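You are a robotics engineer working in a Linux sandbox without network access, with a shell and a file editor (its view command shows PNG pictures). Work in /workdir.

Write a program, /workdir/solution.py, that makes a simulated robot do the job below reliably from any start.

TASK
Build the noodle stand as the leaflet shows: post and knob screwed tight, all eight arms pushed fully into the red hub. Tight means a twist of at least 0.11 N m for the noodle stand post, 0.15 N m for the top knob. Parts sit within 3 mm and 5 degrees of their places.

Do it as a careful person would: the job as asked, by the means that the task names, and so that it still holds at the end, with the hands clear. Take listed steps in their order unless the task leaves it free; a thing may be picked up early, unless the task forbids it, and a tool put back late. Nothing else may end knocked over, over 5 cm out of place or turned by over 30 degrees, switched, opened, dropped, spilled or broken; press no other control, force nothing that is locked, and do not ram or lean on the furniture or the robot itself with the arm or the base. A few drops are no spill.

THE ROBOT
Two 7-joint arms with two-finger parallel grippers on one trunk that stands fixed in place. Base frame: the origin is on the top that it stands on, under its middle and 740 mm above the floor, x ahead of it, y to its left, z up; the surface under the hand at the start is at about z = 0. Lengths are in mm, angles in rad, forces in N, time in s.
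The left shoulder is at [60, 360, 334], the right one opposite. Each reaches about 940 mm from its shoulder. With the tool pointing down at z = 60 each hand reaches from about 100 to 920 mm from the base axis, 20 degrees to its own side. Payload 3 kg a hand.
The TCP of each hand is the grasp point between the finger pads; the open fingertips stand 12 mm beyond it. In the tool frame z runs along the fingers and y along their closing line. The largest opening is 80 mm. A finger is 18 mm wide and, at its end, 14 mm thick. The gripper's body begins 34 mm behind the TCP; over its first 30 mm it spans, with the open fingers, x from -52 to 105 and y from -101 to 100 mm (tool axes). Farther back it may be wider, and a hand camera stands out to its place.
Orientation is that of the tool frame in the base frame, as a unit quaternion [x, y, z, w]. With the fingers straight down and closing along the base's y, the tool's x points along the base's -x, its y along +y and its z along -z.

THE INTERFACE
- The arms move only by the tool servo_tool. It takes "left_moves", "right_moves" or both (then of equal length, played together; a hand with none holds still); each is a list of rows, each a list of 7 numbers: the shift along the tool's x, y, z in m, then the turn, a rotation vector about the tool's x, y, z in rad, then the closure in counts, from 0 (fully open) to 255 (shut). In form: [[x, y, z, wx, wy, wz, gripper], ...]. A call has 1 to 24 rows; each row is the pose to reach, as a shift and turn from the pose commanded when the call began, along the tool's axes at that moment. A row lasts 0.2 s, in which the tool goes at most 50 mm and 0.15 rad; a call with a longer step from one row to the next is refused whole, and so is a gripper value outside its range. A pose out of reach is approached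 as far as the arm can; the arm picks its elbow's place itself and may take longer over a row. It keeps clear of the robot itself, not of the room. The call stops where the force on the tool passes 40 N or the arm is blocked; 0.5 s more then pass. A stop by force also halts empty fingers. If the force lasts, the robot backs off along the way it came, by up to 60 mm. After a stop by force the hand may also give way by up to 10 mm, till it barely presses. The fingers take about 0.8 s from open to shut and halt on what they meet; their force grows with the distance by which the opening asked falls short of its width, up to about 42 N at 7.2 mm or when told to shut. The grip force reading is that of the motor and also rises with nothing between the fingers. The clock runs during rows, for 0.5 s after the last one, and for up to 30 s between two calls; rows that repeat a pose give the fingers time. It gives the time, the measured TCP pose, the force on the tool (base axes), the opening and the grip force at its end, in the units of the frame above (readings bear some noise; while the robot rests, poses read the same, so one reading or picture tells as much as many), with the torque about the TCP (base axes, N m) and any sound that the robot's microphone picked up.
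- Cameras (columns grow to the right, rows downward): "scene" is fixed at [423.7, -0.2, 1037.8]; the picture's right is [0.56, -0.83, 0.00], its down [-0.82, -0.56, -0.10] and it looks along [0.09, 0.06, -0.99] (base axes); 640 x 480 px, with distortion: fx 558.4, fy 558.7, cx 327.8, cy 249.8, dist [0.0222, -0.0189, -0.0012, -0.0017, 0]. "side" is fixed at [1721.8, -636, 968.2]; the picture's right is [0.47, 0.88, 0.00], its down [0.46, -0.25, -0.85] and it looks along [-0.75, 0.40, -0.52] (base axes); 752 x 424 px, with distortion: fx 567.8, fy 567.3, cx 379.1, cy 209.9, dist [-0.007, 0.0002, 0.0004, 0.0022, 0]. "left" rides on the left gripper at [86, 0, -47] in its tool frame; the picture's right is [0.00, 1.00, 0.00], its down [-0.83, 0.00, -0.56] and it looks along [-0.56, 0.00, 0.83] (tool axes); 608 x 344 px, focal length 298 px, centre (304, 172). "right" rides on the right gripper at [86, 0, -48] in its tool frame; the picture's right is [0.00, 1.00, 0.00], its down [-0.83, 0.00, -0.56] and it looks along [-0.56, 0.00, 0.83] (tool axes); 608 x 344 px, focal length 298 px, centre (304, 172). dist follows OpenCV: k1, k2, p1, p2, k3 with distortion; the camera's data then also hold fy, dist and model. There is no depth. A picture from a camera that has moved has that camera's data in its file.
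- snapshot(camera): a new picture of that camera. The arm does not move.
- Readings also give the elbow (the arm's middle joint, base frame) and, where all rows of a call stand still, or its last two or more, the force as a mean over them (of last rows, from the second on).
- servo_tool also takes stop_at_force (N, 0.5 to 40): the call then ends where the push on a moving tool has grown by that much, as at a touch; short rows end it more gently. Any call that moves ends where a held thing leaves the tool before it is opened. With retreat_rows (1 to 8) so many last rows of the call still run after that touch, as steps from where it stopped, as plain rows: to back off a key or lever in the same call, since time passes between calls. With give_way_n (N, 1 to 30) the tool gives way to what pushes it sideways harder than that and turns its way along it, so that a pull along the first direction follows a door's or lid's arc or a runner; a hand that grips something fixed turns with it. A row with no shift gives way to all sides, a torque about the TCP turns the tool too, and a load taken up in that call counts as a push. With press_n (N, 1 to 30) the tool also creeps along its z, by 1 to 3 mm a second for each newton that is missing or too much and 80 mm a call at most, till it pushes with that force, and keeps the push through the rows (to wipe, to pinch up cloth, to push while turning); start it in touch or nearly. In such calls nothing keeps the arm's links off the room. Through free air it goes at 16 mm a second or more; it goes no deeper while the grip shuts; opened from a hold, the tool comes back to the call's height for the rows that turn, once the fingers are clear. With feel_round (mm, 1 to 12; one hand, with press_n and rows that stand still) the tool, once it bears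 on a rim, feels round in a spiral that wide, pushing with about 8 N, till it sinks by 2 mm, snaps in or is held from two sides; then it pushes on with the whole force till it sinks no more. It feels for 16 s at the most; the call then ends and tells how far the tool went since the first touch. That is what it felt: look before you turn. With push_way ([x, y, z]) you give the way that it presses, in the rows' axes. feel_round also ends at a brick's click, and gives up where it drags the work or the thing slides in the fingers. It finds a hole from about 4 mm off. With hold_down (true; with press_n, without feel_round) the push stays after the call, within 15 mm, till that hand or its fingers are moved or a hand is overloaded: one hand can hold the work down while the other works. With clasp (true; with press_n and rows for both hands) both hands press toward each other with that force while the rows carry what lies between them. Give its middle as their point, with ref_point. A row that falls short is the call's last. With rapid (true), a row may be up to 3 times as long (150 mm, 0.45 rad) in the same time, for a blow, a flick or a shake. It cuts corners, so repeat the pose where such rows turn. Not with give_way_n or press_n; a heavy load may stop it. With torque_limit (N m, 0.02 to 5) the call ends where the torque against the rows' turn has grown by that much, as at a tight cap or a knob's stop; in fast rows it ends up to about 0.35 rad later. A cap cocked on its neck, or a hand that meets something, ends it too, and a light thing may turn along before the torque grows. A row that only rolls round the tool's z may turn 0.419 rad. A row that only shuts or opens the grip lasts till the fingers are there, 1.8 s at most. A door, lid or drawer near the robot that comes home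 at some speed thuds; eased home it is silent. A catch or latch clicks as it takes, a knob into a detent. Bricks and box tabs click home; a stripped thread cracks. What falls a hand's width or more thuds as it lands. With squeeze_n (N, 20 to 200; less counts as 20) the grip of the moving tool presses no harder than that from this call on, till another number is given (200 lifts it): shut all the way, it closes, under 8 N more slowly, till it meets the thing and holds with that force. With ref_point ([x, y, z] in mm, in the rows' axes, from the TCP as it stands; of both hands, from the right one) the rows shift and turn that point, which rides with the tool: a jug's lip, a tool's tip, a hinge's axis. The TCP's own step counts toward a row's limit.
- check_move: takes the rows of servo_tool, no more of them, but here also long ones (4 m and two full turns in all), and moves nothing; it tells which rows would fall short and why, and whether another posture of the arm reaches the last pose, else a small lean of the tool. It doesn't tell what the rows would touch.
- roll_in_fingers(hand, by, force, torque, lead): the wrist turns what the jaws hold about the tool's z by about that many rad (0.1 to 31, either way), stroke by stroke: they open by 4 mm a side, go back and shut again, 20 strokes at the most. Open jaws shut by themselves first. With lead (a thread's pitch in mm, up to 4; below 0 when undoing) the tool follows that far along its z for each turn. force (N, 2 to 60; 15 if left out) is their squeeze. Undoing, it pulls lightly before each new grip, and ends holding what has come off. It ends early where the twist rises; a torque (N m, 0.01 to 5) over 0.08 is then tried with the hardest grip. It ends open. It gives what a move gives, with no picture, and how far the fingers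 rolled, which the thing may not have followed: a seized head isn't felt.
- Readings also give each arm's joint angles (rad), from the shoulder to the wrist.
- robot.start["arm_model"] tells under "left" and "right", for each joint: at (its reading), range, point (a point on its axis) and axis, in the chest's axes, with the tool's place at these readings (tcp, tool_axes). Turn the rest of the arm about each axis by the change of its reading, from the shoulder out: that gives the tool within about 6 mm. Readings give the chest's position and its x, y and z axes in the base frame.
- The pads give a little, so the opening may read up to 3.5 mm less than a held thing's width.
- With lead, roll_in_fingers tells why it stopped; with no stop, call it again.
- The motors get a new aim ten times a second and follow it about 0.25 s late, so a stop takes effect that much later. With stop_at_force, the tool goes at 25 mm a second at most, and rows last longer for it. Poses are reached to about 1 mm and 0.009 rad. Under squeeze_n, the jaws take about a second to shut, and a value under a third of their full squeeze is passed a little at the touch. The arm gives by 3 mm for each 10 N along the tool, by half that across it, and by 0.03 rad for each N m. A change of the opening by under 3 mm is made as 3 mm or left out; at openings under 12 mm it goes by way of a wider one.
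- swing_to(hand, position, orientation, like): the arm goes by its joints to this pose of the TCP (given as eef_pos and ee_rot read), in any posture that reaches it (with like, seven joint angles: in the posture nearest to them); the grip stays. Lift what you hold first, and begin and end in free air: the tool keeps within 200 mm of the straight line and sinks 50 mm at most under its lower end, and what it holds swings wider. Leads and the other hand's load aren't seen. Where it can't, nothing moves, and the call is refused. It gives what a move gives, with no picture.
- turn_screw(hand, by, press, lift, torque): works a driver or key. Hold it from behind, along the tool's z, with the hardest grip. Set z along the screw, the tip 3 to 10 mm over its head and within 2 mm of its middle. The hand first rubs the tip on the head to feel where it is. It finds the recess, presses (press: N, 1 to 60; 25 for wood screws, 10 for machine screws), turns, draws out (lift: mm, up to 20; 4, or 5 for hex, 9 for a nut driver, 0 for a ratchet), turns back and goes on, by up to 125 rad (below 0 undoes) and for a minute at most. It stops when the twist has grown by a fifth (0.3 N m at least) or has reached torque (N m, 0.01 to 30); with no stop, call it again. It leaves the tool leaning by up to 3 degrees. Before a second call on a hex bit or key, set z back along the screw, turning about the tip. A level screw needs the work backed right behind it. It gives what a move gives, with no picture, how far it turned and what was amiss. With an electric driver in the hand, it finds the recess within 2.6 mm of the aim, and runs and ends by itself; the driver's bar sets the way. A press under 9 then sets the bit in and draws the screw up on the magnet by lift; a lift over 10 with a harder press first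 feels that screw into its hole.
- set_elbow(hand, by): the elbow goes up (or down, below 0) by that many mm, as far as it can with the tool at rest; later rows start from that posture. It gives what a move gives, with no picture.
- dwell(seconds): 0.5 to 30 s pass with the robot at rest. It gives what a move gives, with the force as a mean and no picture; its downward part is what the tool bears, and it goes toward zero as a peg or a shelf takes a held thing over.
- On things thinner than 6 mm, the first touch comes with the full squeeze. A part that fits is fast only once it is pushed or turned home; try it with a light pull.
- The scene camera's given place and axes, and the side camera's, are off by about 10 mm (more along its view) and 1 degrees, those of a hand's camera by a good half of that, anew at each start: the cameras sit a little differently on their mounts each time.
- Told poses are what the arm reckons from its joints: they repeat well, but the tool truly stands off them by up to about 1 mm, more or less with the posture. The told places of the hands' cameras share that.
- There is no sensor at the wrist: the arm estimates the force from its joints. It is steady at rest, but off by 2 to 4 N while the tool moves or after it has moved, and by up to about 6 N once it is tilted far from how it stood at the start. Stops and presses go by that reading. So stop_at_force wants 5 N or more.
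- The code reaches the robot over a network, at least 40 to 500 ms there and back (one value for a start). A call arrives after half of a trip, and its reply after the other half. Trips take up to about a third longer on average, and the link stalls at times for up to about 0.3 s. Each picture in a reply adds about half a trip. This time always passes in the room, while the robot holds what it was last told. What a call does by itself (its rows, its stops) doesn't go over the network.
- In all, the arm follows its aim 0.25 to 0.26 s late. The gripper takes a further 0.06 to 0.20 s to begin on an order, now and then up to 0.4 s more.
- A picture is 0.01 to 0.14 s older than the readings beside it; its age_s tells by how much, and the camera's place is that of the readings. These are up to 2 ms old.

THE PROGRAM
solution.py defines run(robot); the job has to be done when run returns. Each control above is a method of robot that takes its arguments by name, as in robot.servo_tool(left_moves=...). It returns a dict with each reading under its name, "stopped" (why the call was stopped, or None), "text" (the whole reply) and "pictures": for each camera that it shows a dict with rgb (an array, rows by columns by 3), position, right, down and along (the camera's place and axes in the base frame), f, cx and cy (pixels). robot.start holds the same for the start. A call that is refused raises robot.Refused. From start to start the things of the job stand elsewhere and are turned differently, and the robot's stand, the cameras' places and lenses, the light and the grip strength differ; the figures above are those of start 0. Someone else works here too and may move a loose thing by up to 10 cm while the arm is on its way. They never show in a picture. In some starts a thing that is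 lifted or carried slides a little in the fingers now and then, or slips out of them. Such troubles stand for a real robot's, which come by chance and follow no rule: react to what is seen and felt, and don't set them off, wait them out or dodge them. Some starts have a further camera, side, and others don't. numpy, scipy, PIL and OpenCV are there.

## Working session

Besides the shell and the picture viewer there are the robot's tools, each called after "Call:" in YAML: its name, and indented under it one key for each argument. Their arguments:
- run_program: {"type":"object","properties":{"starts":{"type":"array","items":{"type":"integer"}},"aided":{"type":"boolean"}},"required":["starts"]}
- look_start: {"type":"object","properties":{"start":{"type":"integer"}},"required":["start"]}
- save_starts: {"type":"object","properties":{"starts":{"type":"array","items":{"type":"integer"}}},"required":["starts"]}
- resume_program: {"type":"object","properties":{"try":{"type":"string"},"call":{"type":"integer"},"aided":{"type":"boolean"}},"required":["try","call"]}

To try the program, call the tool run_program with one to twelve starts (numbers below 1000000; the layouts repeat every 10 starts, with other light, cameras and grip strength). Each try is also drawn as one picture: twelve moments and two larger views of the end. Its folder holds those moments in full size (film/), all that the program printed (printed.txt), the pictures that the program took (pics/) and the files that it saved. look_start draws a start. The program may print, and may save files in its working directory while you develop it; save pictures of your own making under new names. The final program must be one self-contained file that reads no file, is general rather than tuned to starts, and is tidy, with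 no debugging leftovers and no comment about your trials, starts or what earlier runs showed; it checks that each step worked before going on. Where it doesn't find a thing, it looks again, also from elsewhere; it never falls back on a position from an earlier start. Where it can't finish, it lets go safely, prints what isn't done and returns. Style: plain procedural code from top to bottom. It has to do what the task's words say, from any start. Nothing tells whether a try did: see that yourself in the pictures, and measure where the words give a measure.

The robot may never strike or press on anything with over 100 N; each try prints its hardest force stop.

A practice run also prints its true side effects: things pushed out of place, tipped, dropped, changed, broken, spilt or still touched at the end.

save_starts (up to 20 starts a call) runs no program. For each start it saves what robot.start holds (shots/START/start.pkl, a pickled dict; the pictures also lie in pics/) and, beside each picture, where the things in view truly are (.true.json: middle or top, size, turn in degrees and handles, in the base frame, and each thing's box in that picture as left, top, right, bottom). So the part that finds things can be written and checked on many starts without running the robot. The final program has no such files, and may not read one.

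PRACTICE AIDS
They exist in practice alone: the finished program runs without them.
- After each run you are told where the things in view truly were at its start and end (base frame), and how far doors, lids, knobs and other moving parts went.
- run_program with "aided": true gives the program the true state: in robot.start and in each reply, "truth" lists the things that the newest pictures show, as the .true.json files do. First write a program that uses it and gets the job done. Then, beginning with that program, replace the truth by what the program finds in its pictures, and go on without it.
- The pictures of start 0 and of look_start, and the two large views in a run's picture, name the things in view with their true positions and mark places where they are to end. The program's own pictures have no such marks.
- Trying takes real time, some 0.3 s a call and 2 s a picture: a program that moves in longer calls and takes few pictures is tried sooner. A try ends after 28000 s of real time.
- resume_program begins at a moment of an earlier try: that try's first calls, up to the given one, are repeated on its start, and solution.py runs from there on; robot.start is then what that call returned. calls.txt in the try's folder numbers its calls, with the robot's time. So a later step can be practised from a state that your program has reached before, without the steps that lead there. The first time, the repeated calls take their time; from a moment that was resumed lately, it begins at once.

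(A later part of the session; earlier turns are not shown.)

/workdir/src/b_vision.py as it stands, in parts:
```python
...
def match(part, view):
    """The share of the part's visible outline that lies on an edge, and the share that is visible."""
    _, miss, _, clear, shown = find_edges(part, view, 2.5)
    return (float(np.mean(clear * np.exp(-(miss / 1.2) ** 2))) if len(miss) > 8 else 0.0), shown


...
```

```bash
cd /workdir && cat > solution.py <<'E'
def run(robot):
    print(robot.start["text"][:300])
E
sed -n '/^   5[5-9] /p;/^   6[0-8] /p' runs/050_start69/log.txt | cut -c1-200
```

```text
   55 80.3 r2 [433.9, -401.4, 147.6] F[0.2, 0.9, -0.9] T[-0.04, 0.0, 0.2] w25.0 q-0.009,0.014,0.475,-1.695  | 
   56 84.3 r13 [579.7, -128.6, 186.7] F[-1.8, -1.9, -2.9] T[-0.01, -0.32, -0.22] w25.0 q0.084,1.616,1.496,-2.669  | 
   57 snap right
   58 86.3 r1 [580.4, -129.6, 187.7] F[-2.3, -0.6, -3.6] T[0.2, -0.11, -0.35] w25.0 q0.082,1.611,1.484,-2.667  | 
   59 88.4 l1 [429.8, 560.3, 339.8] F[-0.8, -0.5, -0.9] T[0.02, -0.13, -0.06] w50.0 q-0.103,-0.045,1.073,-2.03  | 
   60 91.2 l0 [580.5, -129.8, 340.1] F[0.9, -0.2, 0.2] T[-0.05, 0.17, -0.07] w50.0 q0.024,-0.017,1.328,-0.831 swing_to | 
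   61 snap left
   62 92.6 l2 [580.8, -128.6, 284.7] F[-0.4, -1.0, 0.7] T[0.07, -0.06, 0.01] w50.0 q0.038,-0.002,1.161,-0.846  | 
   63 95.2 l9 [580.9, -128.4, 274.9] F[-1.5, -0.8, 2.1] T[0.02, -0.24, -0.04] w50.0 q0.04,-0.002,1.141,-0.846 {'stop_at_force': 5} | stopped in row 9 (left hand): the force on the tool changed by as m
   64 96.5 l1 [580.7, -128.3, 274.8] F[-2.3, -0.2, 1.4] T[-0.05, -0.2, -0.08] w25.0 q0.042,-0.002,1.143,-0.848  | 
   65 97.8 r1 [580.3, -129.1, 186.8] F[-2.7, 0.0, -1.7] T[0.17, -0.07, -0.26] w60.0 q0.082,1.611,1.484,-2.669  | 
   66 98.9 r2 [577.9, -219.3, 188.0] F[0.5, 0.8, -1.5] T[0.08, 0.03, 0.2] w60.0 q0.0,1.466,1.602,-2.665  | 
   67 100.2 r3 [578.1, -218.7, 317.3] F[-1.1, 0.3, -2.1] T[-0.12, -0.13, -0.21] w60.0 q0.009,1.471,1.623,-2.436  | 
   68 103.1 r0 [430.0, -562.4, 317.8] F[0.7, 1.0, 0.0] T[-0.15, 0.26, 0.01] w60.0 q-0.113,-0.051,1.011,-2.033 swing_to | 
```

Call:
resume_program:
  try: "049_start69"
  call: 244
  aided: true

```text
start 69: the program ran to its end; ended at 425 s after 0 calls; force stops 0; side effects: none; picture: runs/051_start69/film.png
truly, at the start (base frame, mm): noodle stand foot middle [582.0, -100.0, 20.0], turned 108.0 degrees; arm hub middle [437.0, 113.0, 22.0], turned 75.0 degrees; drying arm middle [621.0, -371.0, 23.0], turned 0.0 degrees; drying arm middle [579.0, -371.0, 23.0], turned 0.0 degrees; drying arm middle [537.0, -371.0, 23.0], turned 0.0 degrees; drying arm middle [495.0, -371.0, 23.0], turned 0.0 degrees; drying arm middle [621.0, 151.0, 23.0], turned -180.0 degrees; drying arm middle [579.0, 151.0, 23.0], turned -180.0 degrees; drying arm middle [537.0, 151.0, 23.0], turned -180.0 degrees; drying arm middle [495.0, 151.0, 23.0], turned -180.0 degrees; noodle stand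 post middle [434.0, -380.0, 30.0], turned 0.0 degrees; top knob middle [455.0, 219.0, 28.0], turned 100.0 degrees; left noodle board middle [515.0, -375.0, 13.0], turned 90.0 degrees; right noodle board middle [515.0, 155.0, 11.0], turned 90.0 degrees; noodle stand leaflet middle [221.0, -41.0, 133.0], turned 103.0 degrees
truly, at the end (base frame, mm): noodle stand foot middle [580.0, -102.0, 20.0], turned -47.0 degrees; arm hub middle [580.0, -102.0, 199.0], turned 31.0 degrees; drying arm middle [620.0, -371.0, 23.0], turned 0.0 degrees; drying arm middle [578.0, -371.0, 23.0], turned 0.0 degrees; drying arm middle [536.0, -371.0, 23.0], turned 0.0 degrees; drying arm middle [494.0, -371.0, 23.0], turned 0.0 degrees; drying arm middle [621.0, 151.0, 23.0], turned 180.0 degrees; drying arm middle [579.0, 151.0, 23.0], turned 180.0 degrees; drying arm middle [537.0, 151.0, 23.0], turned 180.0 degrees; drying arm middle [495.0, 151.0, 23.0], turned 180.0 degrees; noodle stand post middle [580.0, -102.0, 126.0], turned 74.0 degrees; top knob middle [580.0, -102.0, 231.0], turned 166.0 degrees; left noodle board middle [515.0, -375.0, 13.0], turned 90.0 degrees; small yellow t-shirt middle [167.0, -579.0, 38.0], its own corners (two of the hem, then the upper outer ends) [[167.0, -568.0, 27.0], [153.0, -586.0, 5.0], [226.0, -602.0, 5.0], [85.0, -620.0, 7.0]], the middle of its top edge [160.0, -641.0, 5.0], 18% lying open; ironing basket middle [170.0, -587.0, 23.0], turned -180.0 degrees
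time_s: 424.6
left_eef_pos: [642.3, -25.1, 425.6]
left_ee_rot: [0.901, 0.434, 0.0, -0.003]
left_contact_force: [-1.7, -0.5, -0.9]
left_wrist_torque: [-0.04, -0.17, -0.12]
left_gripper_width: 42.0
left_finger_force: 0.0
left_joint angles: [0.562, 0.496, 0.033, 1.133, -0.017, 1.518, -1.651]
left_elbow
```

Call:
resume_program:
  try: "049_start69"
  call: 626
  aided: true

```text
start 69: the program ran to its end; ended at 924 s after 0 calls; force stops 1, the hardest at 40 N; side effects: nt knob is still touched; nt arm4 is still touched; picture: runs/052_start69/film.png
truly, at the start (base frame, mm): noodle stand foot middle [582.0, -100.0, 20.0], turned 108.0 degrees; arm hub middle [437.0, 113.0, 22.0], turned 75.0 degrees; drying arm middle [621.0, -371.0, 23.0], turned 0.0 degrees; drying arm middle [579.0, -371.0, 23.0], turned 0.0 degrees; drying arm middle [537.0, -371.0, 23.0], turned 0.0 degrees; drying arm middle [495.0, -371.0, 23.0], turned 0.0 degrees; drying arm middle [621.0, 151.0, 23.0], turned -180.0 degrees; drying arm middle [579.0, 151.0, 23.0], turned -180.0 degrees; drying arm middle [537.0, 151.0, 23.0], turned -180.0 degrees; drying arm middle [495.0, 151.0, 23.0], turned -180.0 degrees; noodle stand post middle [434.0, -380.0, 30.0], turned 0.0 degrees; top knob middle [455.0, 219.0, 28.0], turned 100.0 degrees; left noodle board middle [515.0, -375.0, 13.0], turned 90.0 degrees; right noodle board middle [515.0, 155.0, 11.0], turned 90.0 degrees; noodle stand leaflet middle [221.0, -41.0, 133.0], turned 103.0 degrees
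truly, at the end (base frame, mm): noodle stand foot middle [581.0, -103.0, 20.0], turned -113.0 degrees; arm hub middle [581.0, -103.0, 199.0], turned -36.0 degrees; drying arm middle [567.0, -9.0, 197.0], turned 179.0 degrees; drying arm middle [596.0, -197.0, 196.0], turned -3.0 degrees; drying arm middle [675.0, -88.0, 197.0], turned 88.0 degrees; drying arm middle [487.0, -119.0, 197.0], turned -91.0 degrees; drying arm middle [637.0, -26.0, 199.0], turned 144.0 degrees; drying arm middle [659.0, -159.0, 196.0], turned 66.0 degrees; drying arm middle [537.0, 151.0, 23.0], turned 180.0 degrees; drying arm middle [495.0, 151.0, 23.0], turned 180.0 degrees; noodle stand post middle [581.0, -103.0, 126.0], turned 7.0 degrees; top knob middle [581.0, -103.0, 231.0], turned 99.0 degrees; right noodle board middle [515.0, 155.0, 11.0], turned 90.0 degrees; left noodle board middle [515.0, -375.0, 13.0], turned 90.0 degrees; noodle stand leaflet middle [221.0, -41.0, 133.0], turned 103.0 degrees
time_s: 924.0
left_eef_pos: [659.0, 4.4, 200.5]
left_ee_rot: [0.889, 0.457, 0.006, -0.002]
left_contact_force: [5.3, 6.5, -0.2]
left_wrist_torque: [-0.06, -0.08, -0.05]
left_gripper_width: 11.0
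left_finger_force: 31.8
left_joint angles: [0.408, 0.59, 0.157, 1.576, -0.119, 0.983, -1.585]
left_elbow:
```

Call:
resume_program:
  try: "049_start69"
  call: 555
  aided: true

```text
start 69: the program ran to its end; ended at 831 s after 0 calls; force stops 1, the hardest at 40 N; side effects: nt knob is still touched; picture: runs/053_start69/film.png
truly, at the start (base frame, mm): noodle stand foot middle [582.0, -100.0, 20.0], turned 108.0 degrees; arm hub middle [437.0, 113.0, 22.0], turned 75.0 degrees; drying arm middle [621.0, -371.0, 23.0], turned 0.0 degrees; drying arm middle [579.0, -371.0, 23.0], turned 0.0 degrees; drying arm middle [537.0, -371.0, 23.0], turned 0.0 degrees; drying arm middle [495.0, -371.0, 23.0], turned 0.0 degrees; drying arm middle [621.0, 151.0, 23.0], turned -180.0 degrees; drying arm middle [579.0, 151.0, 23.0], turned -180.0 degrees; drying arm middle [537.0, 151.0, 23.0], turned -180.0 degrees; drying arm middle [495.0, 151.0, 23.0], turned -180.0 degrees; noodle stand post middle [434.0, -380.0, 30.0], turned 0.0 degrees; top knob middle [455.0, 219.0, 28.0], turned 100.0 degrees; left noodle board middle [515.0, -375.0, 13.0], turned 90.0 degrees; right noodle board middle [515.0, 155.0, 11.0], turned 90.0 degrees; noodle stand leaflet middle [221.0, -41.0, 133.0], turned 103.0 degrees
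truly, at the end (base frame, mm): noodle stand foot middle [580.0, -102.0, 21.0], turned -24.0 degrees; arm hub middle [581.0, -101.0, 200.0], turned 53.0 degrees; drying arm middle [487.0, -114.0, 198.0], turned -90.0 degrees; drying arm middle [676.0, -87.0, 196.0], turned 85.0 degrees; drying arm middle [567.0, -6.0, 197.0], turned 176.0 degrees; drying arm middle [595.0, -195.0, 198.0], turned -1.0 degrees; drying arm middle [621.0, 151.0, 23.0], turned 180.0 degrees; drying arm middle [638.0, -24.0, 196.0], turned 156.0 degrees; drying arm middle [537.0, 151.0, 23.0], turned 180.0 degrees; drying arm middle [495.0, 151.0, 23.0], turned 180.0 degrees; noodle stand post middle [581.0, -101.0, 127.0], turned 96.0 degrees; top knob middle [582.0, -101.0, 232.0], turned -171.0 degrees; right noodle board middle [515.0, 155.0, 11.0], turned 90.0 degrees; left noodle board middle [515.0, -375.0, 13.0], turned 90.0 degrees; noodle stand leaflet middle [221.0, -41.0, 133.0], turned 103.0 degrees
time_s: 830.8
left_eef_pos: [430.0, 560.3, 320.2]
left_ee_rot: [0.707, 0.707, -0.001, -0.001]
left_contact_force: [0.9, -1.3, -0.2]
left_wrist_torque: [-0.02, 0.13, -0.08]
left_gripper_width: 40.0
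left_finger_force: 0.0
left_joint angles: [-0.393, -0.372, -0.098, 2.492, -0.042, 1.021, -2.033]
left_e
```

```bash
cd /workdir && awk '/^   (54[6-9]|55[0-9]|62[0-9]) /||/^@(54[6-9]|55[0-9]|62[0-9]) /' runs/050_start69/log.txt | sed -e 's/ T\[[^]]*\]//' | cut -c1-200; sed -n '546,556p;618,628p' runs/049_start69/calls.txt | tr '\n' ';'
```

```text
   546 811.9 r1 [580.8, -101.9, 234.0] F[-0.4, 0.1, -0.4] w70.5 q0.524,0.29,-0.421,-3.449  | 
   547 813.9 r1 [580.8, -101.4, 233.7] F[1.1, -0.5, -0.2] w30.5 q0.511,0.311,-0.422,-3.459  | 
   548 814.9 l2 [673.0, 33.5, 199.2] F[-0.5, -0.8, 0.6] w11.0 q0.131,-0.089,0.977,-1.637  | 
   549 snap right
@549 stand <crown [582.8, -100.1, 199.4] yaw9.8 s0.90>
@549 held <arm [-37.6, -0.0, 0.4] z[-1.0, -0.003, 0.003] s0.98> -> <arm [-36.6, 0.3, 0.5] z[-1.0, 0.003, -0.003] s0.94> TRUE [-38.4   0.    0.4] t90
@549 front [21.63 34.49  0.01]
   550 816.1 l1 [671.8, 26.6, 198.7] F[-0.1, 0.6, 0.1] w11.0 q0.134,-0.093,0.984,-1.635  | 
   551 819.0 l11 [662.8, 13.2, 199.5] F[1.0, 0.4, -0.2] w11.0 q0.141,-0.094,0.981,-1.613 {'stop_at_force': 7} | 
@551 entered 18.178
   552 snap right
@552 stand <crown [582.8, -100.2, 199.4] yaw10.0 s0.90>
@552 droop -0.615 0.792
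   553 821.1 l6 [657.4, 6.2, 199.7] F[4.7, 5.7, -0.2] w11.0 q0.143,-0.098,0.979,-1.592  | 
@553 push 0 7.365
@553 pushed 9.390
   554 822.4 l1 [655.9, 4.4, 199.5] F[0.5, 0.4, 0.0] w40.0 q0.145,-0.099,0.977,-1.588  | 
   555 823.5 l2 [655.7, 3.8, 248.6] F[-1.0, -1.0, -1.5] w40.0 q0.155,-0.091,1.075,-1.593  | 
   556 824.6 l2 [655.9, 4.1, 318.9] F[0.0, -0.5, -1.4] w40.0 q0.168,-0.084,1.229,-1.599  | 
   557 827.3 l0 [429.8, 560.5, 319.5] F[0.0, -0.9, -0.8] w40.0 q-0.105,-0.044,1.019,-2.032 swing_to | 
   558 snap right
@558 stand <crown [582.8, -100.7, 199.4] yaw9.8 s0.89>
@558 mounted 1 0.848
   559 828.9 r1 [581.2, -101.7, 234.5] F[-0.1, -0.1, -1.2] w69.5 q0.51,0.311,-0.421,-3.459  | 
   620 911.9 r1 [581.5, -102.1, 234.5] F[-1.2, -2.3, -2.2] w70.0 q0.445,0.22,-0.417,-3.382  | 
   621 913.4 r1 [581.3, -102.1, 234.6] F[-1.4, -1.5, -2.4] w30.5 q0.443,0.223,-0.417,-3.384  | 
   622 914.7 l2 [672.9, 33.2, 199.6] F[-0.7, -0.4, 1.1] w11.0 q0.145,-0.098,0.979,-1.628  | 
   623 snap right
@623 stand <crown [583.0, -99.6, 199.4] yaw-80.1 s0.92>
@623 held <arm [-37.5, 0.0, 1.0] z[-1.0, -0.001, -0.002] s0.97> -> <arm [-35.3, 0.2, 1.1] z[-1.0, 0.002, -0.005] s0.92> TRUE [-37.6   0.5   0.8] t90
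@623 front [22.48 34.35 -0.04]
   624 915.8 l1 [671.0, 26.3, 199.7] F[0.7, 0.8, -0.4] w11.0 q0.148,-0.101,0.983,-1.625  | 
   625 919.5 l11 [662.2, 13.2, 199.7] F[2.5, -0.2, 0.7] w11.0 q0.154,-0.108,0.979,-1.599 {'stop_at_force': 7} | 
@625 entered 18.510
   626 snap right
@626 stand <crown [583.1, -99.6, 199.4] yaw-80.1 s0.93>
@626 droop -0.105 0.772
   627 921.6 l6 [657.3, 6.4, 200.1] F[5.2, 5.2, 0.0] w11.0 q0.154,-0.117,0.979,-1.58  | 
@627 push 0 7.244
@627 pushed 10.140
   628 922.9 l1 [655.3, 3.8, 199.9] F[-1.4, -0.9, -0.8] w40.0 q0.159,-0.11,0.979,-1.581  | 
   629 924.1 l2 [655.0, 3.5, 248.3] F[-0.5, -1.0, -0.3] w40.0 q0.169,-0.101,1.073,-1.587  | 
546 817.5 s snapshot;547 818.5 s servo_tool;548 821.2 s servo_tool;549 821.3 s snapshot;550 823.3 s servo_tool;551 824.5 s servo_tool;552 825.7 s servo_tool;553 827.0 s servo_tool;554 828.1 s servo_tool;555 830.8 s swing_to;556 831.0 s snapshot;618 914.2 s servo_tool;619 915.7 s servo_tool;620 916.8 s servo_tool;621 917.0 s snapshot;622 918.1 s servo_tool;623 920.8 s servo_tool;624 921.0 s snapshot;625 923.0 s servo_tool;626 924.0 s servo_tool;627 925.1 s servo_tool;628 926.2 s servo_tool;
```

Call:
resume_program:
  try: "049_start69"
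  call: 549
  aided: true

```text
start 69: the program ran to its end; ended at 821 s after 0 calls; force stops 1, the hardest at 40 N; side effects: nt knob is still touched; nt arm5 is still touched; picture: runs/054_start69/film.png
truly, at the start (base frame, mm): noodle stand foot middle [582.0, -100.0, 20.0], turned 108.0 degrees; arm hub middle [437.0, 113.0, 22.0], turned 75.0 degrees; drying arm middle [621.0, -371.0, 23.0], turned 0.0 degrees; drying arm middle [579.0, -371.0, 23.0], turned 0.0 degrees; drying arm middle [537.0, -371.0, 23.0], turned 0.0 degrees; drying arm middle [495.0, -371.0, 23.0], turned 0.0 degrees; drying arm middle [621.0, 151.0, 23.0], turned -180.0 degrees; drying arm middle [579.0, 151.0, 23.0], turned -180.0 degrees; drying arm middle [537.0, 151.0, 23.0], turned -180.0 degrees; drying arm middle [495.0, 151.0, 23.0], turned -180.0 degrees; noodle stand post middle [434.0, -380.0, 30.0], turned 0.0 degrees; top knob middle [455.0, 219.0, 28.0], turned 100.0 degrees; left noodle board middle [515.0, -375.0, 13.0], turned 90.0 degrees; right noodle board middle [515.0, 155.0, 11.0], turned 90.0 degrees; noodle stand leaflet middle [221.0, -41.0, 133.0], turned 103.0 degrees
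truly, at the end (base frame, mm): noodle stand foot middle [580.0, -101.0, 21.0], turned -24.0 degrees; arm hub middle [581.0, -101.0, 200.0], turned 53.0 degrees; drying arm middle [487.0, -114.0, 198.0], turned -90.0 degrees; drying arm middle [676.0, -88.0, 197.0], turned 85.0 degrees; drying arm middle [568.0, -6.0, 197.0], turned 177.0 degrees; drying arm middle [595.0, -195.0, 197.0], turned -2.0 degrees; drying arm middle [621.0, 151.0, 23.0], turned 180.0 degrees; drying arm middle [643.0, -18.0, 199.0], turned 144.0 degrees; drying arm middle [537.0, 151.0, 23.0], turned 180.0 degrees; drying arm middle [495.0, 151.0, 23.0], turned 180.0 degrees; noodle stand post middle [581.0, -101.0, 127.0], turned 96.0 degrees; top knob middle [582.0, -101.0, 232.0], turned -171.0 degrees; right noodle board middle [515.0, 155.0, 11.0], turned 90.0 degrees; left noodle board middle [515.0, -375.0, 13.0], turned 90.0 degrees; noodle stand leaflet middle [221.0, -41.0, 133.0], turned 103.0 degrees
taken
```

```bash
cd /workdir && awk '/^   (42[0-9]|43[0-5]) /||/^@(42[0-9]|43[0-5]) /' runs/050_start69/log.txt | sed -e 's/ T\[[^]]*\]//' | cut -c1-200; sed -n '415,434p' runs/049_start69/calls.txt | tr '\n' ';'
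```

```text
   420 653.1 l0 [541.3, -63.9, 332.1] F[-1.7, -0.7, -0.4] w70.2 q-0.312,-0.56,-0.208,-2.632 swing_to | 
   422 654.3 l2 [564.7, -84.1, 255.1] F[-2.7, -0.5, -0.2] w70.2 q-0.417,-0.454,-0.367,-2.644  | 
   423 655.2 l1 [580.8, -99.9, 236.0] F[-1.4, -0.6, 0.3] w70.2 q-0.38,-0.463,-0.37,-2.618  | 
   424 656.7 l1 [581.2, -99.9, 236.3] F[-2.3, -1.9, -0.7] w30.5 q-0.37,-0.476,-0.374,-2.615  | 
   425 657.9 r2 [704.4, -206.9, 197.6] F[-0.3, 1.0, 0.9] w10.8 q0.197,-0.119,0.913,-2.129  | 
   426 snap left
@426 stand <crown [582.6, -99.4, 199.0] yaw139.0 s0.99>
@426 held <arm [-36.4, -0.6, 0.7] z[-1.0, 0.001, -0.004] s0.70> -> <arm [-36.0, -0.1, 0.8] z[-1.0, -0.002, -0.004] s0.71> TRUE [-37.5   0.9   0.8] t90
@426 front [ 30.42 -27.14   0.18]
   427 659.4 r1 [699.3, -202.8, 197.4] F[0.8, -0.9, -0.3] w10.8 q0.298,-0.178,0.909,-2.084  | 
   428 662.3 r11 [687.8, -193.1, 197.2] F[0.8, 1.1, -1.4] w10.8 q0.454,-0.269,0.908,-2.002 {'stop_at_force': 7} | 
@428 entered 19.185
   429 snap left
@429 stand <crown [582.7, -99.4, 199.0] yaw139.0 s0.98>
@429 droop 4.363 0.630
   430 664.5 r6 [680.7, -187.5, 197.6] F[7.7, -2.9, -0.4] w10.8 q0.557,-0.333,0.911,-1.948  | 
@430 push 0 7.715
@430 pushed 10.080
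   431 665.8 r1 [679.1, -184.8, 197.7] F[1.5, -0.4, -1.2] w39.8 q0.559,-0.332,0.909,-1.943  | 
   432 666.8 r2 [678.1, -185.0, 246.7] F[1.5, -0.7, 0.0] w39.8 q0.586,-0.281,1.0,-1.974  | 
   433 668.0 r2 [678.6, -184.9, 318.5] F[0.0, 0.3, -0.7] w39.8 q0.611,-0.223,1.15,-2.011  | 
   434 670.2 r0 [429.8, -562.5, 317.7] F[1.7, -0.1, -0.3] w39.8 q-0.099,-0.04,1.011,-2.042 swing_to | 
   435 snap left
@435 stand <crown [582.7, -99.2, 199.0] yaw138.7 s0.98>
@435 mounted 4 0.834
415 648.0 s servo_tool;416 651.1 s swing_to;417 651.2 s check_move;418 652.3 s servo_tool;419 653.2 s servo_tool;420 655.1 s servo_tool;421 656.2 s servo_tool;422 656.4 s snapshot;423 657.5 s servo_tool;424 660.7 s servo_tool;425 660.9 s snapshot;426 662.9 s servo_tool;427 664.0 s servo_tool;428 665.0 s servo_tool;429 666.1 s servo_tool;430 667.2 s servo_tool;431 669.4 s swing_to;432 669.5 s snapshot;433 670.9 s servo_tool;434 672.4 s servo_tool;
```

Call:
resume_program:
  try: "049_start69"
  call: 424
  aided: true

```text
start 69: the program ran to its end; ended at 661 s after 0 calls; force stops 0; side effects: nt knob is still touched; nt arm0 is still touched; picture: runs/055_start69/film.png
truly, at the start (base frame, mm): noodle stand foot middle [582.0, -100.0, 20.0], turned 108.0 degrees; arm hub middle [437.0, 113.0, 22.0], turned 75.0 degrees; drying arm middle [621.0, -371.0, 23.0], turned 0.0 degrees; drying arm middle [579.0, -371.0, 23.0], turned 0.0 degrees; drying arm middle [537.0, -371.0, 23.0], turned 0.0 degrees; drying arm middle [495.0, -371.0, 23.0], turned 0.0 degrees; drying arm middle [621.0, 151.0, 23.0], turned -180.0 degrees; drying arm middle [579.0, 151.0, 23.0], turned -180.0 degrees; drying arm middle [537.0, 151.0, 23.0], turned -180.0 degrees; drying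 arm middle [495.0, 151.0, 23.0], turned -180.0 degrees; noodle stand post middle [434.0, -380.0, 30.0], turned 0.0 degrees; top knob middle [455.0, 219.0, 28.0], turned 100.0 degrees; left noodle board middle [515.0, -375.0, 13.0], turned 90.0 degrees; right noodle board middle [515.0, 155.0, 11.0], turned 90.0 degrees; noodle stand leaflet middle [221.0, -41.0, 133.0], turned 103.0 degrees
truly, at the end (base frame, mm): noodle stand foot middle [581.0, -99.0, 20.0], turned 106.0 degrees; arm hub middle [581.0, -100.0, 199.0], turned -176.0 degrees; drying arm middle [658.0, -167.0, 199.0], turned 48.0 degrees; drying arm middle [510.0, -37.0, 196.0], turned -142.0 degrees; drying arm middle [518.0, -171.0, 196.0], turned -52.0 degrees; drying arm middle [494.0, -371.0, 23.0], turned 0.0 degrees; drying arm middle [621.0, 151.0, 23.0], turned 180.0 degrees; drying arm middle [579.0, 151.0, 23.0], turned 180.0 degrees; drying arm middle [537.0, 151.0, 23.0], turned 180.0 degrees; drying arm middle [495.0, 151.0, 23.0], turned 180.0 degrees; noodle stand post middle [581.0, -99.0, 126.0], turned -134.0 degrees; top knob middle [581.0, -99.0, 231.0], turned -41.0 degrees; left noodle board middle [515.0, -375.0, 13.0], turned 90.0 degrees; right noodle board middle [515.0, 155.0, 11.0], turned 90.0 degrees; noodle stand leaflet middle [221.0, -41.0, 133.0], turned 103.0 degrees
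time_s: 660.7
left_eef_pos: [581.3, -98.9, 236.4]
left_ee_rot: [0.844, -0.318, 0.404, 0.152]
left_contact_force: [-2.3, -1.5, 1.0]
left_wrist_torque: [0.12, -0.1, 0.41]
left_gripper_width: 30.2
left_finger_force: 31.7
left_joint angles: [0.984, 0.471, -0.386, 2.122, -0.494, -0.37, -2.594]
left_elbow
```

```bash
cd /workdir && python3 - <<'E'
import re
def load(d):
    L=[l.split() for l in open(f'runs/{d}/calls.txt')]
    t=[0]+[float(l[1]) for l in L]
    return [(int(l[0]),l[3],t[i+1]-t[i]) for i,l in enumerate(L)]
a,b=load('049_start69'),load('050_start69')
log={}
for l in open('runs/050_start69/log.txt'):
    m=re.match(r'\s+(\d+) ',l)
    if m: log[int(m.group(1))]=re.sub(r' T\[[^\]]*\]| q[-0-9.,]*','',l.strip())[4:120]
for i in range(430,549):
    x,y=a[i],b[i+3]
    if x[1]!='snapshot' and (abs(x[2]-y[2])>0.35): print(x[0],x[1][:2],y[1][:2],f'{x[2]:.1f} {y[2]:.1f}',log.get(y[0]))
E
```

```text
436 sw sw 2.9 2.2 678.4 r0 [591.2, -397.6, 317.6] F[-0.9, -1.1, 0.7] w39.8 swing_to |
437 se se 1.6 0.9 679.3 r1 [589.4, -399.0, 277.4] F[-0.9, 0.6, -0.1] w39.8  |
474 se se 1.0 1.9 729.6 r2 [747.5, -250.6, 195.7] F[-0.9, -1.5, 0.7] w10.8  |
476 se se 1.8 1.1 730.8 r1 [741.5, -244.9, 196.8] F[-0.6, -0.3, -1.2] w10.8  |
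483 se se 2.0 1.3 738.4 l1 [582.2, -99.5, 236.5] F[-2.3, -1.0, 0.6] w30.5  |
486 se se 1.1 1.5 741.2 r1 [699.2, -203.5, 197.8] F[1.4, -0.6, -0.3] w10.8  |
544 se se 2.7 2.0 813.9 r1 [580.8, -101.4, 233.7] F[1.1, -0.5, -0.2] w30.5  |
```

Call:
resume_program:
  try: "049_start69"
  call: 487
  aided: true

```text
start 69: the program ran to its end; ended at 745 s after 0 calls; force stops 1, the hardest at 40 N; side effects: nt knob is still touched; nt arm3 is still touched; picture: runs/056_start69/film.png
truly, at the start (base frame, mm): noodle stand foot middle [582.0, -100.0, 20.0], turned 108.0 degrees; arm hub middle [437.0, 113.0, 22.0], turned 75.0 degrees; drying arm middle [621.0, -371.0, 23.0], turned 0.0 degrees; drying arm middle [579.0, -371.0, 23.0], turned 0.0 degrees; drying arm middle [537.0, -371.0, 23.0], turned 0.0 degrees; drying arm middle [495.0, -371.0, 23.0], turned 0.0 degrees; drying arm middle [621.0, 151.0, 23.0], turned -180.0 degrees; drying arm middle [579.0, 151.0, 23.0], turned -180.0 degrees; drying arm middle [537.0, 151.0, 23.0], turned -180.0 degrees; drying arm middle [495.0, 151.0, 23.0], turned -180.0 degrees; noodle stand post middle [434.0, -380.0, 30.0], turned 0.0 degrees; top knob middle [455.0, 219.0, 28.0], turned 100.0 degrees; left noodle board middle [515.0, -375.0, 13.0], turned 90.0 degrees; right noodle board middle [515.0, 155.0, 11.0], turned 90.0 degrees; noodle stand leaflet middle [221.0, -41.0, 133.0], turned 103.0 degrees
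truly, at the end (base frame, mm): noodle stand foot middle [582.0, -100.0, 20.0], turned 15.0 degrees; arm hub middle [581.0, -99.0, 199.0], turned 93.0 degrees; drying arm middle [517.0, -170.0, 196.0], turned -53.0 degrees; drying arm middle [645.0, -29.0, 196.0], turned 127.0 degrees; drying arm middle [511.0, -35.0, 196.0], turned -143.0 degrees; drying arm middle [657.0, -167.0, 199.0], turned 47.0 degrees; drying arm middle [621.0, 151.0, 23.0], turned 180.0 degrees; drying arm middle [579.0, 151.0, 23.0], turned 180.0 degrees; drying arm middle [537.0, 151.0, 23.0], turned 180.0 degrees; drying arm middle [495.0, 151.0, 23.0], turned 180.0 degrees; noodle stand post middle [582.0, -100.0, 126.0], turned 136.0 degrees; top knob middle [582.0, -100.0, 231.0], turned -132.0 degrees; left noodle board middle [515.0, -375.0, 13.0], turned 90.0 degrees; right noodle board middle [515.0, 155.0, 11.0], turned 90.0 degrees; noodle stand leaflet middle [221.0, -41.0, 133.0], turned 103.0 degrees
time_s: 745.2
left_eef_pos: [581.9, -99.4, 236.0]
left_ee_rot: [0.845, -0.316, 0.405, 0.151]
left_contact_force: [-2.5, -2.2, -1.2]
left_wrist_torque: [0.03, -0.29, 0.36]
left_gripper_width: 30.5
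left_finger_force: 31.5
left_joint angles: [0.993, 0.475, -0.391, 2.124, -0.473, -0.372, -2.606]
left_el
```

Call:
resume_program:
  try: "049_start69"
  call: 454
  aided: true

```text
start 69: the program ran to its end; ended at 697 s after 0 calls; force stops 1, the hardest at 40 N; side effects: nt arm3 is still touched; picture: runs/057_start69/film.png
truly, at the start (base frame, mm): noodle stand foot middle [582.0, -100.0, 20.0], turned 108.0 degrees; arm hub middle [437.0, 113.0, 22.0], turned 75.0 degrees; drying arm middle [621.0, -371.0, 23.0], turned 0.0 degrees; drying arm middle [579.0, -371.0, 23.0], turned 0.0 degrees; drying arm middle [537.0, -371.0, 23.0], turned 0.0 degrees; drying arm middle [495.0, -371.0, 23.0], turned 0.0 degrees; drying arm middle [621.0, 151.0, 23.0], turned -180.0 degrees; drying arm middle [579.0, 151.0, 23.0], turned -180.0 degrees; drying arm middle [537.0, 151.0, 23.0], turned -180.0 degrees; drying arm middle [495.0, 151.0, 23.0], turned -180.0 degrees; noodle stand post middle [434.0, -380.0, 30.0], turned 0.0 degrees; top knob middle [455.0, 219.0, 28.0], turned 100.0 degrees; left noodle board middle [515.0, -375.0, 13.0], turned 90.0 degrees; right noodle board middle [515.0, 155.0, 11.0], turned 90.0 degrees; noodle stand leaflet middle [221.0, -41.0, 133.0], turned 103.0 degrees
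truly, at the end (base frame, mm): noodle stand foot middle [580.0, -99.0, 20.0], turned 106.0 degrees; arm hub middle [579.0, -99.0, 199.0], turned -176.0 degrees; drying arm middle [650.0, -162.0, 196.0], turned 38.0 degrees; drying arm middle [508.0, -36.0, 196.0], turned -142.0 degrees; drying arm middle [517.0, -170.0, 196.0], turned -52.0 degrees; drying arm middle [492.0, -376.0, 68.0], turned 0.0 degrees; drying arm middle [621.0, 151.0, 23.0], turned 180.0 degrees; drying arm middle [579.0, 151.0, 23.0], turned 180.0 degrees; drying arm middle [537.0, 151.0, 23.0], turned 180.0 degrees; drying arm middle [495.0, 151.0, 23.0], turned 180.0 degrees; noodle stand post middle [580.0, -99.0, 126.0], turned -134.0 degrees; top knob middle [580.0, -99.0, 231.0], turned -41.0 degrees; left noodle board middle [515.0, -375.0, 13.0], turned 90.0 degrees; small yellow t-shirt middle [167.0, -579.0, 38.0], its own corners (two of the hem, then the upper outer ends) [[167.0, -568.0, 27.0], [153.0, -586.0, 5.0], [226.0, -602.0, 5.0], [85.0, -620.0, 7.0]], the middle of its top edge [160.0, -641.0, 5.0], 18% lying open; ironing basket middle [170.0, -587.0, 23.0], turned -180.0 degrees
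time_s: 696.6
left_eef_pos: [430.3, 560.2, 319.8]
left_ee_rot: [0.707, 0.708, 0.002, 0.001]
left_contact_force: [0.5, -1.6, -0.6]
left_wrist_torque: [0.07, -0.01, -0.08]
left_gripper_width: 70.2
left_finger_force: 0.0
left_joint angles: [-0.396, -0.374, -0.096, 2.496, -0.04, 1.014, -2.032]
left_elbo
```

```bash
cd /workdir && awk '/^   (43[5-9]|4[4-8][0-9]|490) /' runs/050_start69/log.txt | grep -v snap | sed -e 's/ T\[[^]]*\]//' -e 's/ q[-0-9.,]*//' | awk '{$1=$1-3; $2=""; print}' | cut -c1-110
```

```text
433  l1 [581.4, -99.4, 236.3] F[-2.6, -1.2, -0.3] w70.5 |
434  l3 [546.5, -69.2, 319.6] F[-1.9, -0.8, -0.7] w70.5 |
435  l0 [429.6, 560.7, 320.1] F[0.0, -0.7, 0.0] w70.5 swing_to |
436  r0 [591.2, -397.6, 317.6] F[-0.9, -1.1, 0.7] w39.8 swing_to |
437  r1 [589.4, -399.0, 277.4] F[-0.9, 0.6, -0.1] w39.8 |
439  r9 [513.7, -472.7, 276.8] F[0.7, 0.1, 0.2] w39.8 |
441  r1 [513.9, -472.4, 317.3] F[-0.8, 1.0, 0.0] w27.8 |
442  r0 [494.8, -408.9, 318.1] F[0.8, 0.7, 0.3] w27.8 swing_to |
443  r4 [495.0, -409.8, 141.2] F[-1.0, 0.7, 1.0] w27.8 |
444  r1 [494.7, -409.7, 141.0] F[-1.0, 0.6, 0.9] w27.8 |
446  r2 [493.7, -408.8, 66.1] F[-1.6, 0.5, 0.8] w27.8 |
448  r1 [494.3, -408.7, 44.8] F[-0.7, 0.2, -0.5] w27.8 |
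449  r1 [494.4, -409.1, 20.9] F[0.4, -0.3, 1.8] w27.8 {'stop_at_force': 7} |
450  r1 [495.1, -409.6, 21.4] F[0.0, 1.0, 0.1] w27.8 |
451  r1 [495.1, -409.7, 21.4] F[-0.2, 1.1, 1.2] w10.8 |
452  r2 [494.6, -409.6, 67.3] F[0.5, -0.2, 0.2] w10.8 |
454  r1 [493.7, -414.3, 67.0] F[1.2, 1.6, -0.5] w10.8 |
455  l0 [542.5, -9.1, 424.5] F[0.0, -0.3, 0.2] w70.5 swing_to |
457  l0 [643.9, -22.3, 425.3] F[-1.7, -0.6, 1.3] w70.5 swing_to |
459  l0 [581.1, -99.4, 319.6] F[-1.3, -0.7, 0.1] w70.5 swing_to |
460  l2 [581.6, -98.4, 267.4] F[-0.8, -0.2, 0.5] w70.5 |
462  l1 [581.0, -98.6, 237.0] F[-0.8, -1.6, -0.3] w70.5 |
463  l1 [581.2, -99.5, 236.5] F[-1.7, -2.2, 0.2] w30.2 |
464  l19 [581.9, -99.4, 236.8] F[-0.8, -1.2, 0.0] w30.2 |
465  l1 [582.0, -99.3, 236.9] F[-0.8, 0.4, -0.4] w70.2 |
466  l2 [581.7, -98.5, 319.3] F[0.0, -0.2, 0.1] w70.2 |
467  l0 [542.7, -8.4, 425.4] F[0.2, -1.1, -1.0] w70.2 swing_to |
469  l0 [643.5, -22.5, 425.2] F[-2.0, -0.1, -1.0] w70.2 swing_to |
471  l7 [715.0, 57.2, 324.7] F[-2.9, -1.7, -1.1] w70.2 |
472  r5 [492.8, -413.1, 251.9] F[0.8, 0.2, -0.8] w10.8 |
473  r7 [748.7, -251.3, 251.3] F[-1.9, -0.1, -0.2] w10.8 |
474  r2 [747.5, -250.6, 195.7] F[-0.9, -1.5, 0.7] w10.8 |
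476  r1 [741.5, -244.9, 196.8] F[-0.6, -0.3, -1.2] w10.8 |
478  l1 [714.9, 57.5, 323.5] F[-3.5, -0.1, -0.7] w70.2 |
479  l0 [541.5, -64.2, 331.5] F[-2.9, -0.7, -0.1] w70.2 swing_to |
481  l2 [565.1, -83.3, 255.6] F[-3.8, -0.5, 0.4] w70.2 |
482  l1 [582.3, -99.4, 236.6] F[-3.4, -1.0, 0.1] w70.2 |
483  l1 [582.2, -99.5, 236.5] F[-2.3, -1.0, 0.6] w30.5 |
484  r2 [701.7, -209.5, 197.3] F[0.4, 1.3, 0.6] w10.8 |
486  r1 [699.2, -203.5, 197.8] F[1.4, -0.6, -0.3] w10.8 |
487  r10 [688.3, -194.0, 197.3] F[2.0, 0.6, 2.2] w10.8 {'stop_at_force': 7} |
```

Call:
resume_program:
  try: "049_start69"
  call: 427
  aided: true

```text
start 69: the program ran to its end; ended at 664 s after 0 calls; force stops 0; side effects: nt knob is still touched; nt arm0 is still touched; picture: runs/058_start69/film.png
truly, at the start (base frame, mm): noodle stand foot middle [582.0, -100.0, 20.0], turned 108.0 degrees; arm hub middle [437.0, 113.0, 22.0], turned 75.0 degrees; drying arm middle [621.0, -371.0, 23.0], turned 0.0 degrees; drying arm middle [579.0, -371.0, 23.0], turned 0.0 degrees; drying arm middle [537.0, -371.0, 23.0], turned 0.0 degrees; drying arm middle [495.0, -371.0, 23.0], turned 0.0 degrees; drying arm middle [621.0, 151.0, 23.0], turned -180.0 degrees; drying arm middle [579.0, 151.0, 23.0], turned -180.0 degrees; drying arm middle [537.0, 151.0, 23.0], turned -180.0 degrees; drying arm middle [495.0, 151.0, 23.0], turned -180.0 degrees; noodle stand post middle [434.0, -380.0, 30.0], turned 0.0 degrees; top knob middle [455.0, 219.0, 28.0], turned 100.0 degrees; left noodle board middle [515.0, -375.0, 13.0], turned 90.0 degrees; right noodle board middle [515.0, 155.0, 11.0], turned 90.0 degrees; noodle stand leaflet middle [221.0, -41.0, 133.0], turned 103.0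 degrees
truly, at the end (base frame, mm): noodle stand foot middle [579.0, -98.0, 20.0], turned 106.0 degrees; arm hub middle [579.0, -99.0, 199.0], turned -176.0 degrees; drying arm middle [650.0, -162.0, 199.0], turned 50.0 degrees; drying arm middle [508.0, -35.0, 196.0], turned -142.0 degrees; drying arm middle [516.0, -170.0, 196.0], turned -52.0 degrees; drying arm middle [494.0, -371.0, 23.0], turned 0.0 degrees; drying arm middle [621.0, 151.0, 23.0], turned 180.0 degrees; drying arm middle [579.0, 151.0, 23.0], turned 180.0 degrees; drying arm middle [537.0, 151.0, 23.0], turned 180.0 degrees; drying arm middle [495.0, 151.0, 23.0], turned 180.0 degrees; noodle stand post middle [579.0, -98.0, 126.0], turned -134.0 degrees; top knob middle [579.0, -98.0, 231.0], turned -41.0 degrees; left noodle board middle [515.0, -375.0, 13.0], turned 90.0 degrees; right noodle board middle [515.0, 155.0, 11.0], turned 90.0 degrees; noodle stand leaflet middle [221.0, -41.0, 133.0], turned 103.0 degrees
time_s: 664.0
left_eef_pos: [579.2, -97.8, 236.4]
left_ee_rot: [0.844, -0.319, 0.403, 0.152]
left_contact_force: [-9.9, 3.9, 1.1]
left_wrist_torque: [0.11, -0.1, 0.33]
left_gripper_width: 30.2
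left_finger_force: 31.7
left_joint angles: [0.986, 0.466, -0.387, 2.131, -0.496, -0.37, -2.595]
left_elbow:
```

Call:
resume_program:
  try: "049_start69"
  call: 448
  aided: true

```text
start 69: the program ran to its end; ended at 691 s after 0 calls; force stops 0; side effects: none; picture: runs/059_start69/film.png
truly, at the start (base frame, mm): noodle stand foot middle [582.0, -100.0, 20.0], turned 108.0 degrees; arm hub middle [437.0, 113.0, 22.0], turned 75.0 degrees; drying arm middle [621.0, -371.0, 23.0], turned 0.0 degrees; drying arm middle [579.0, -371.0, 23.0], turned 0.0 degrees; drying arm middle [537.0, -371.0, 23.0], turned 0.0 degrees; drying arm middle [495.0, -371.0, 23.0], turned 0.0 degrees; drying arm middle [621.0, 151.0, 23.0], turned -180.0 degrees; drying arm middle [579.0, 151.0, 23.0], turned -180.0 degrees; drying arm middle [537.0, 151.0, 23.0], turned -180.0 degrees; drying arm middle [495.0, 151.0, 23.0], turned -180.0 degrees; noodle stand post middle [434.0, -380.0, 30.0], turned 0.0 degrees; top knob middle [455.0, 219.0, 28.0], turned 100.0 degrees; left noodle board middle [515.0, -375.0, 13.0], turned 90.0 degrees; right noodle board middle [515.0, 155.0, 11.0], turned 90.0 degrees; noodle stand leaflet middle [221.0, -41.0, 133.0], turned 103.0 degrees
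truly, at the end (base frame, mm): noodle stand foot middle [580.0, -99.0, 20.0], turned 106.0 degrees; arm hub middle [579.0, -99.0, 199.0], turned -176.0 degrees; drying arm middle [650.0, -162.0, 196.0], turned 38.0 degrees; drying arm middle [508.0, -36.0, 196.0], turned -142.0 degrees; drying arm middle [517.0, -170.0, 196.0], turned -52.0 degrees; drying arm middle [494.0, -371.0, 23.0], turned 0.0 degrees; drying arm middle [621.0, 151.0, 23.0], turned 180.0 degrees; drying arm middle [579.0, 151.0, 23.0], turned 180.0 degrees; drying arm middle [537.0, 151.0, 23.0], turned 180.0 degrees; drying arm middle [495.0, 151.0, 23.0], turned 180.0 degrees; noodle stand post middle [580.0, -99.0, 126.0], turned -134.0 degrees; top knob middle [580.0, -99.0, 231.0], turned -41.0 degrees; left noodle board middle [515.0, -375.0, 13.0], turned 90.0 degrees; small yellow t-shirt middle [167.0, -579.0, 38.0], its own corners (two of the hem, then the upper outer ends) [[167.0, -568.0, 27.0], [153.0, -586.0, 5.0], [226.0, -602.0, 5.0], [85.0, -620.0, 7.0]], the middle of its top edge [160.0, -641.0, 5.0], 18% lying open; ironing basket middle [170.0, -587.0, 23.0], turned -180.0 degrees
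time_s: 690.6
left_eef_pos: [430.4, 560.1, 319.9]
left_ee_rot: [0.707, 0.708, 0.002, 0.001]
left_contact_force: [0.8, -1.9, -0.3]
left_wrist_torque: [0.09, -0.01, -0.14]
left_gripper_width: 70.2
left_finger_force: 0.0
left_joint angles: [-0.396, -0.374, -0.094, 2.496, -0.04, 1.014, -2.032]
left_elbo
```

```bash
cd /workdir && cat > solution.py <<'E'
def run(robot):
    print("\n".join(l for l in robot.start["text"].split("\n") if not l.startswith(("left", "chest")))[:700])
E
grep -h "survey" runs/04[578]*/log.txt runs/050*/log.txt | grep -v SETBACK | sed -e 's/.*{/{/' -e 's/array//g' | cut -c1-75; grep -h "stop_at_force': 7" runs/04[78]*/log.txt runs/050*/log.txt | awk '$6+0<40 && $3 ~ /1$/' | grep -c stopped;  grep -h "stop_at_force': 7" runs/04[78]*/log.txt runs/050*/log.txt | awk '$6+0<40 && $3 ~ /1$/' | wc -l
```

```text
{'left': ([0. , 0. , 0.6]), 'right': ([-1.18,  0.07,  0.51])} [-9.17  2.55 
{'left': ([0.  , 0.  , 1.08]), 'right': ([-0.85,  0.45,  0.8 ])} [ 2.94 17.
{'left': ([0.  , 0.  , 0.49]), 'right': ([1.22, 0.72, 0.9 ])} [  1.22 -11.3
{'left': ([0.  , 0.  , 0.18]), 'right': ([-0.91,  1.15,  0.09])} [3.29 4.34
{'left': ([0.  , 0.  , 0.56]), 'right': ([ 0.26,  1.28, -0.2 ])} [ 9.21 33.
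{'left': ([0.  , 0.  , 0.41]), 'right': ([ 2.  , -1.14, -0.89])} [ -7.01 -2
{'left': ([0.  , 0.  , 0.97]), 'right': ([-0.85,  0.42,  0.43])} [ 2.92 16.
{'left': ([ 0.  ,  0.  , -0.69]), 'right': ([-0.56,  1.35,  0.62])} [3.62 4
{'left': ([0.  , 0.  , 0.96]), 'right': ([0.14, 1.38, 0.02])} [ 9.1  33.29 
{'left': ([0. , 0. , 0.4]), 'right': ([ 1.56, -0.15,  0.42])} [0.38 0.57 0.
{'left': ([0.  , 0.  , 0.29]), 'right': ([-1.  , -1.12,  0.09])} [14.99 12.
{'left': ([ 0.  ,  0.  , -0.52]), 'right': ([0.17, 1.55, 0.19])} [18.83  2.
{'left': ([0.  , 0.  , 1.04]), 'right': ([-0.8 ,  0.39, -0.13])} [ 3.03 16.
{'left': ([0.  , 0.  , 1.37]), 'right': ([0.77, 0.72, 0.39])} [24.83  1.23 
{'left': ([0.  , 0.  , 0.95]), 'right': ([-1.2 ,  0.5 ,  0.81])} [-5.59 10.
{'left': ([0.  , 0.  , 0.63]), 'right': ([-0.64,  0.88, -1.2 ])} [14.4   5.
{'left': ([0.  , 0.  , 0.31]), 'right': ([0.86, 0.83, 0.17])} [-16.14 -17.5
{'left': ([0.  , 0.  , 0.68]), 'right': ([ 0.39,  1.62, -0.18])} [12.47  1.
{'left': ([0.  , 0.  , 0.58]), 'right': ([ 1.05, -0.6 ,  0.21])} [ 7.43 19.
{'left': ([0.  , 0.  , 0.78]), 'right': ([ 0.19,  1.02, -0.5 ])} [  6.19 -1
{'left': ([0.  , 0.  , 0.23]), 'right': ([-0.32,  2.21,  2.34])} [-22.43  1
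1
165
```

Call:
resume_program:
  try: "049_start69"
  call: 449
  aided: true

```text
start 69: the program ran to its end; ended at 693 s after 0 calls; force stops 1, the hardest at 40 N; side effects: none; picture: runs/060_start69/film.png
truly, at the start (base frame, mm): noodle stand foot middle [582.0, -100.0, 20.0], turned 108.0 degrees; arm hub middle [437.0, 113.0, 22.0], turned 75.0 degrees; drying arm middle [621.0, -371.0, 23.0], turned 0.0 degrees; drying arm middle [579.0, -371.0, 23.0], turned 0.0 degrees; drying arm middle [537.0, -371.0, 23.0], turned 0.0 degrees; drying arm middle [495.0, -371.0, 23.0], turned 0.0 degrees; drying arm middle [621.0, 151.0, 23.0], turned -180.0 degrees; drying arm middle [579.0, 151.0, 23.0], turned -180.0 degrees; drying arm middle [537.0, 151.0, 23.0], turned -180.0 degrees; drying arm middle [495.0, 151.0, 23.0], turned -180.0 degrees; noodle stand post middle [434.0, -380.0, 30.0], turned 0.0 degrees; top knob middle [455.0, 219.0, 28.0], turned 100.0 degrees; left noodle board middle [515.0, -375.0, 13.0], turned 90.0 degrees; right noodle board middle [515.0, 155.0, 11.0], turned 90.0 degrees; noodle stand leaflet middle [221.0, -41.0, 133.0], turned 103.0 degrees
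truly, at the end (base frame, mm): noodle stand foot middle [580.0, -99.0, 20.0], turned 106.0 degrees; arm hub middle [579.0, -99.0, 199.0], turned -176.0 degrees; drying arm middle [650.0, -162.0, 196.0], turned 38.0 degrees; drying arm middle [508.0, -36.0, 196.0], turned -142.0 degrees; drying arm middle [517.0, -170.0, 196.0], turned -52.0 degrees; drying arm middle [494.0, -371.0, 23.0], turned 0.0 degrees; drying arm middle [621.0, 151.0, 23.0], turned 180.0 degrees; drying arm middle [579.0, 151.0, 23.0], turned 180.0 degrees; drying arm middle [537.0, 151.0, 23.0], turned 180.0 degrees; drying arm middle [495.0, 151.0, 23.0], turned 180.0 degrees; noodle stand post middle [580.0, -99.0, 126.0], turned -134.0 degrees; top knob middle [580.0, -99.0, 231.0], turned -41.0 degrees; left noodle board middle [515.0, -375.0, 13.0], turned 90.0 degrees; small yellow t-shirt middle [167.0, -579.0, 38.0], its own corners (two of the hem, then the upper outer ends) [[167.0, -568.0, 27.0], [153.0, -586.0, 5.0], [226.0, -602.0, 5.0], [85.0, -620.0, 7.0]], the middle of its top edge [160.0, -641.0, 5.0], 18% lying open; ironing basket middle [170.0, -587.0, 23.0], turned -180.0 degrees
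time_s: 692.4
right_eef_pos: [493.9, -409.3, 21.3]
right_ee_rot: [0.71, -0.705, -0.002, -0.002]
right_contact_force: [-0.2, 0.8, 0.9]
right_wrist_torque: [0.04, 0.07, 0.1]
right_gripper_width: 27.8
right_finger_force: 0.0
right_joint angles: [-0.108, 0.405, 0.0, 2.56, 0.03, 0.176, -1.716]
right_elbow: [258.9, -381.9, 591.9]
right joints allow a turn about the tool's z of: [4.538, -2.793]
stops so far: 1, the hardest at 40 N
stopped in row 1 (right hand): the force on the tool passed its limit at 40 N (the readings are from after the stop); the commanded pose is now the measured one
```

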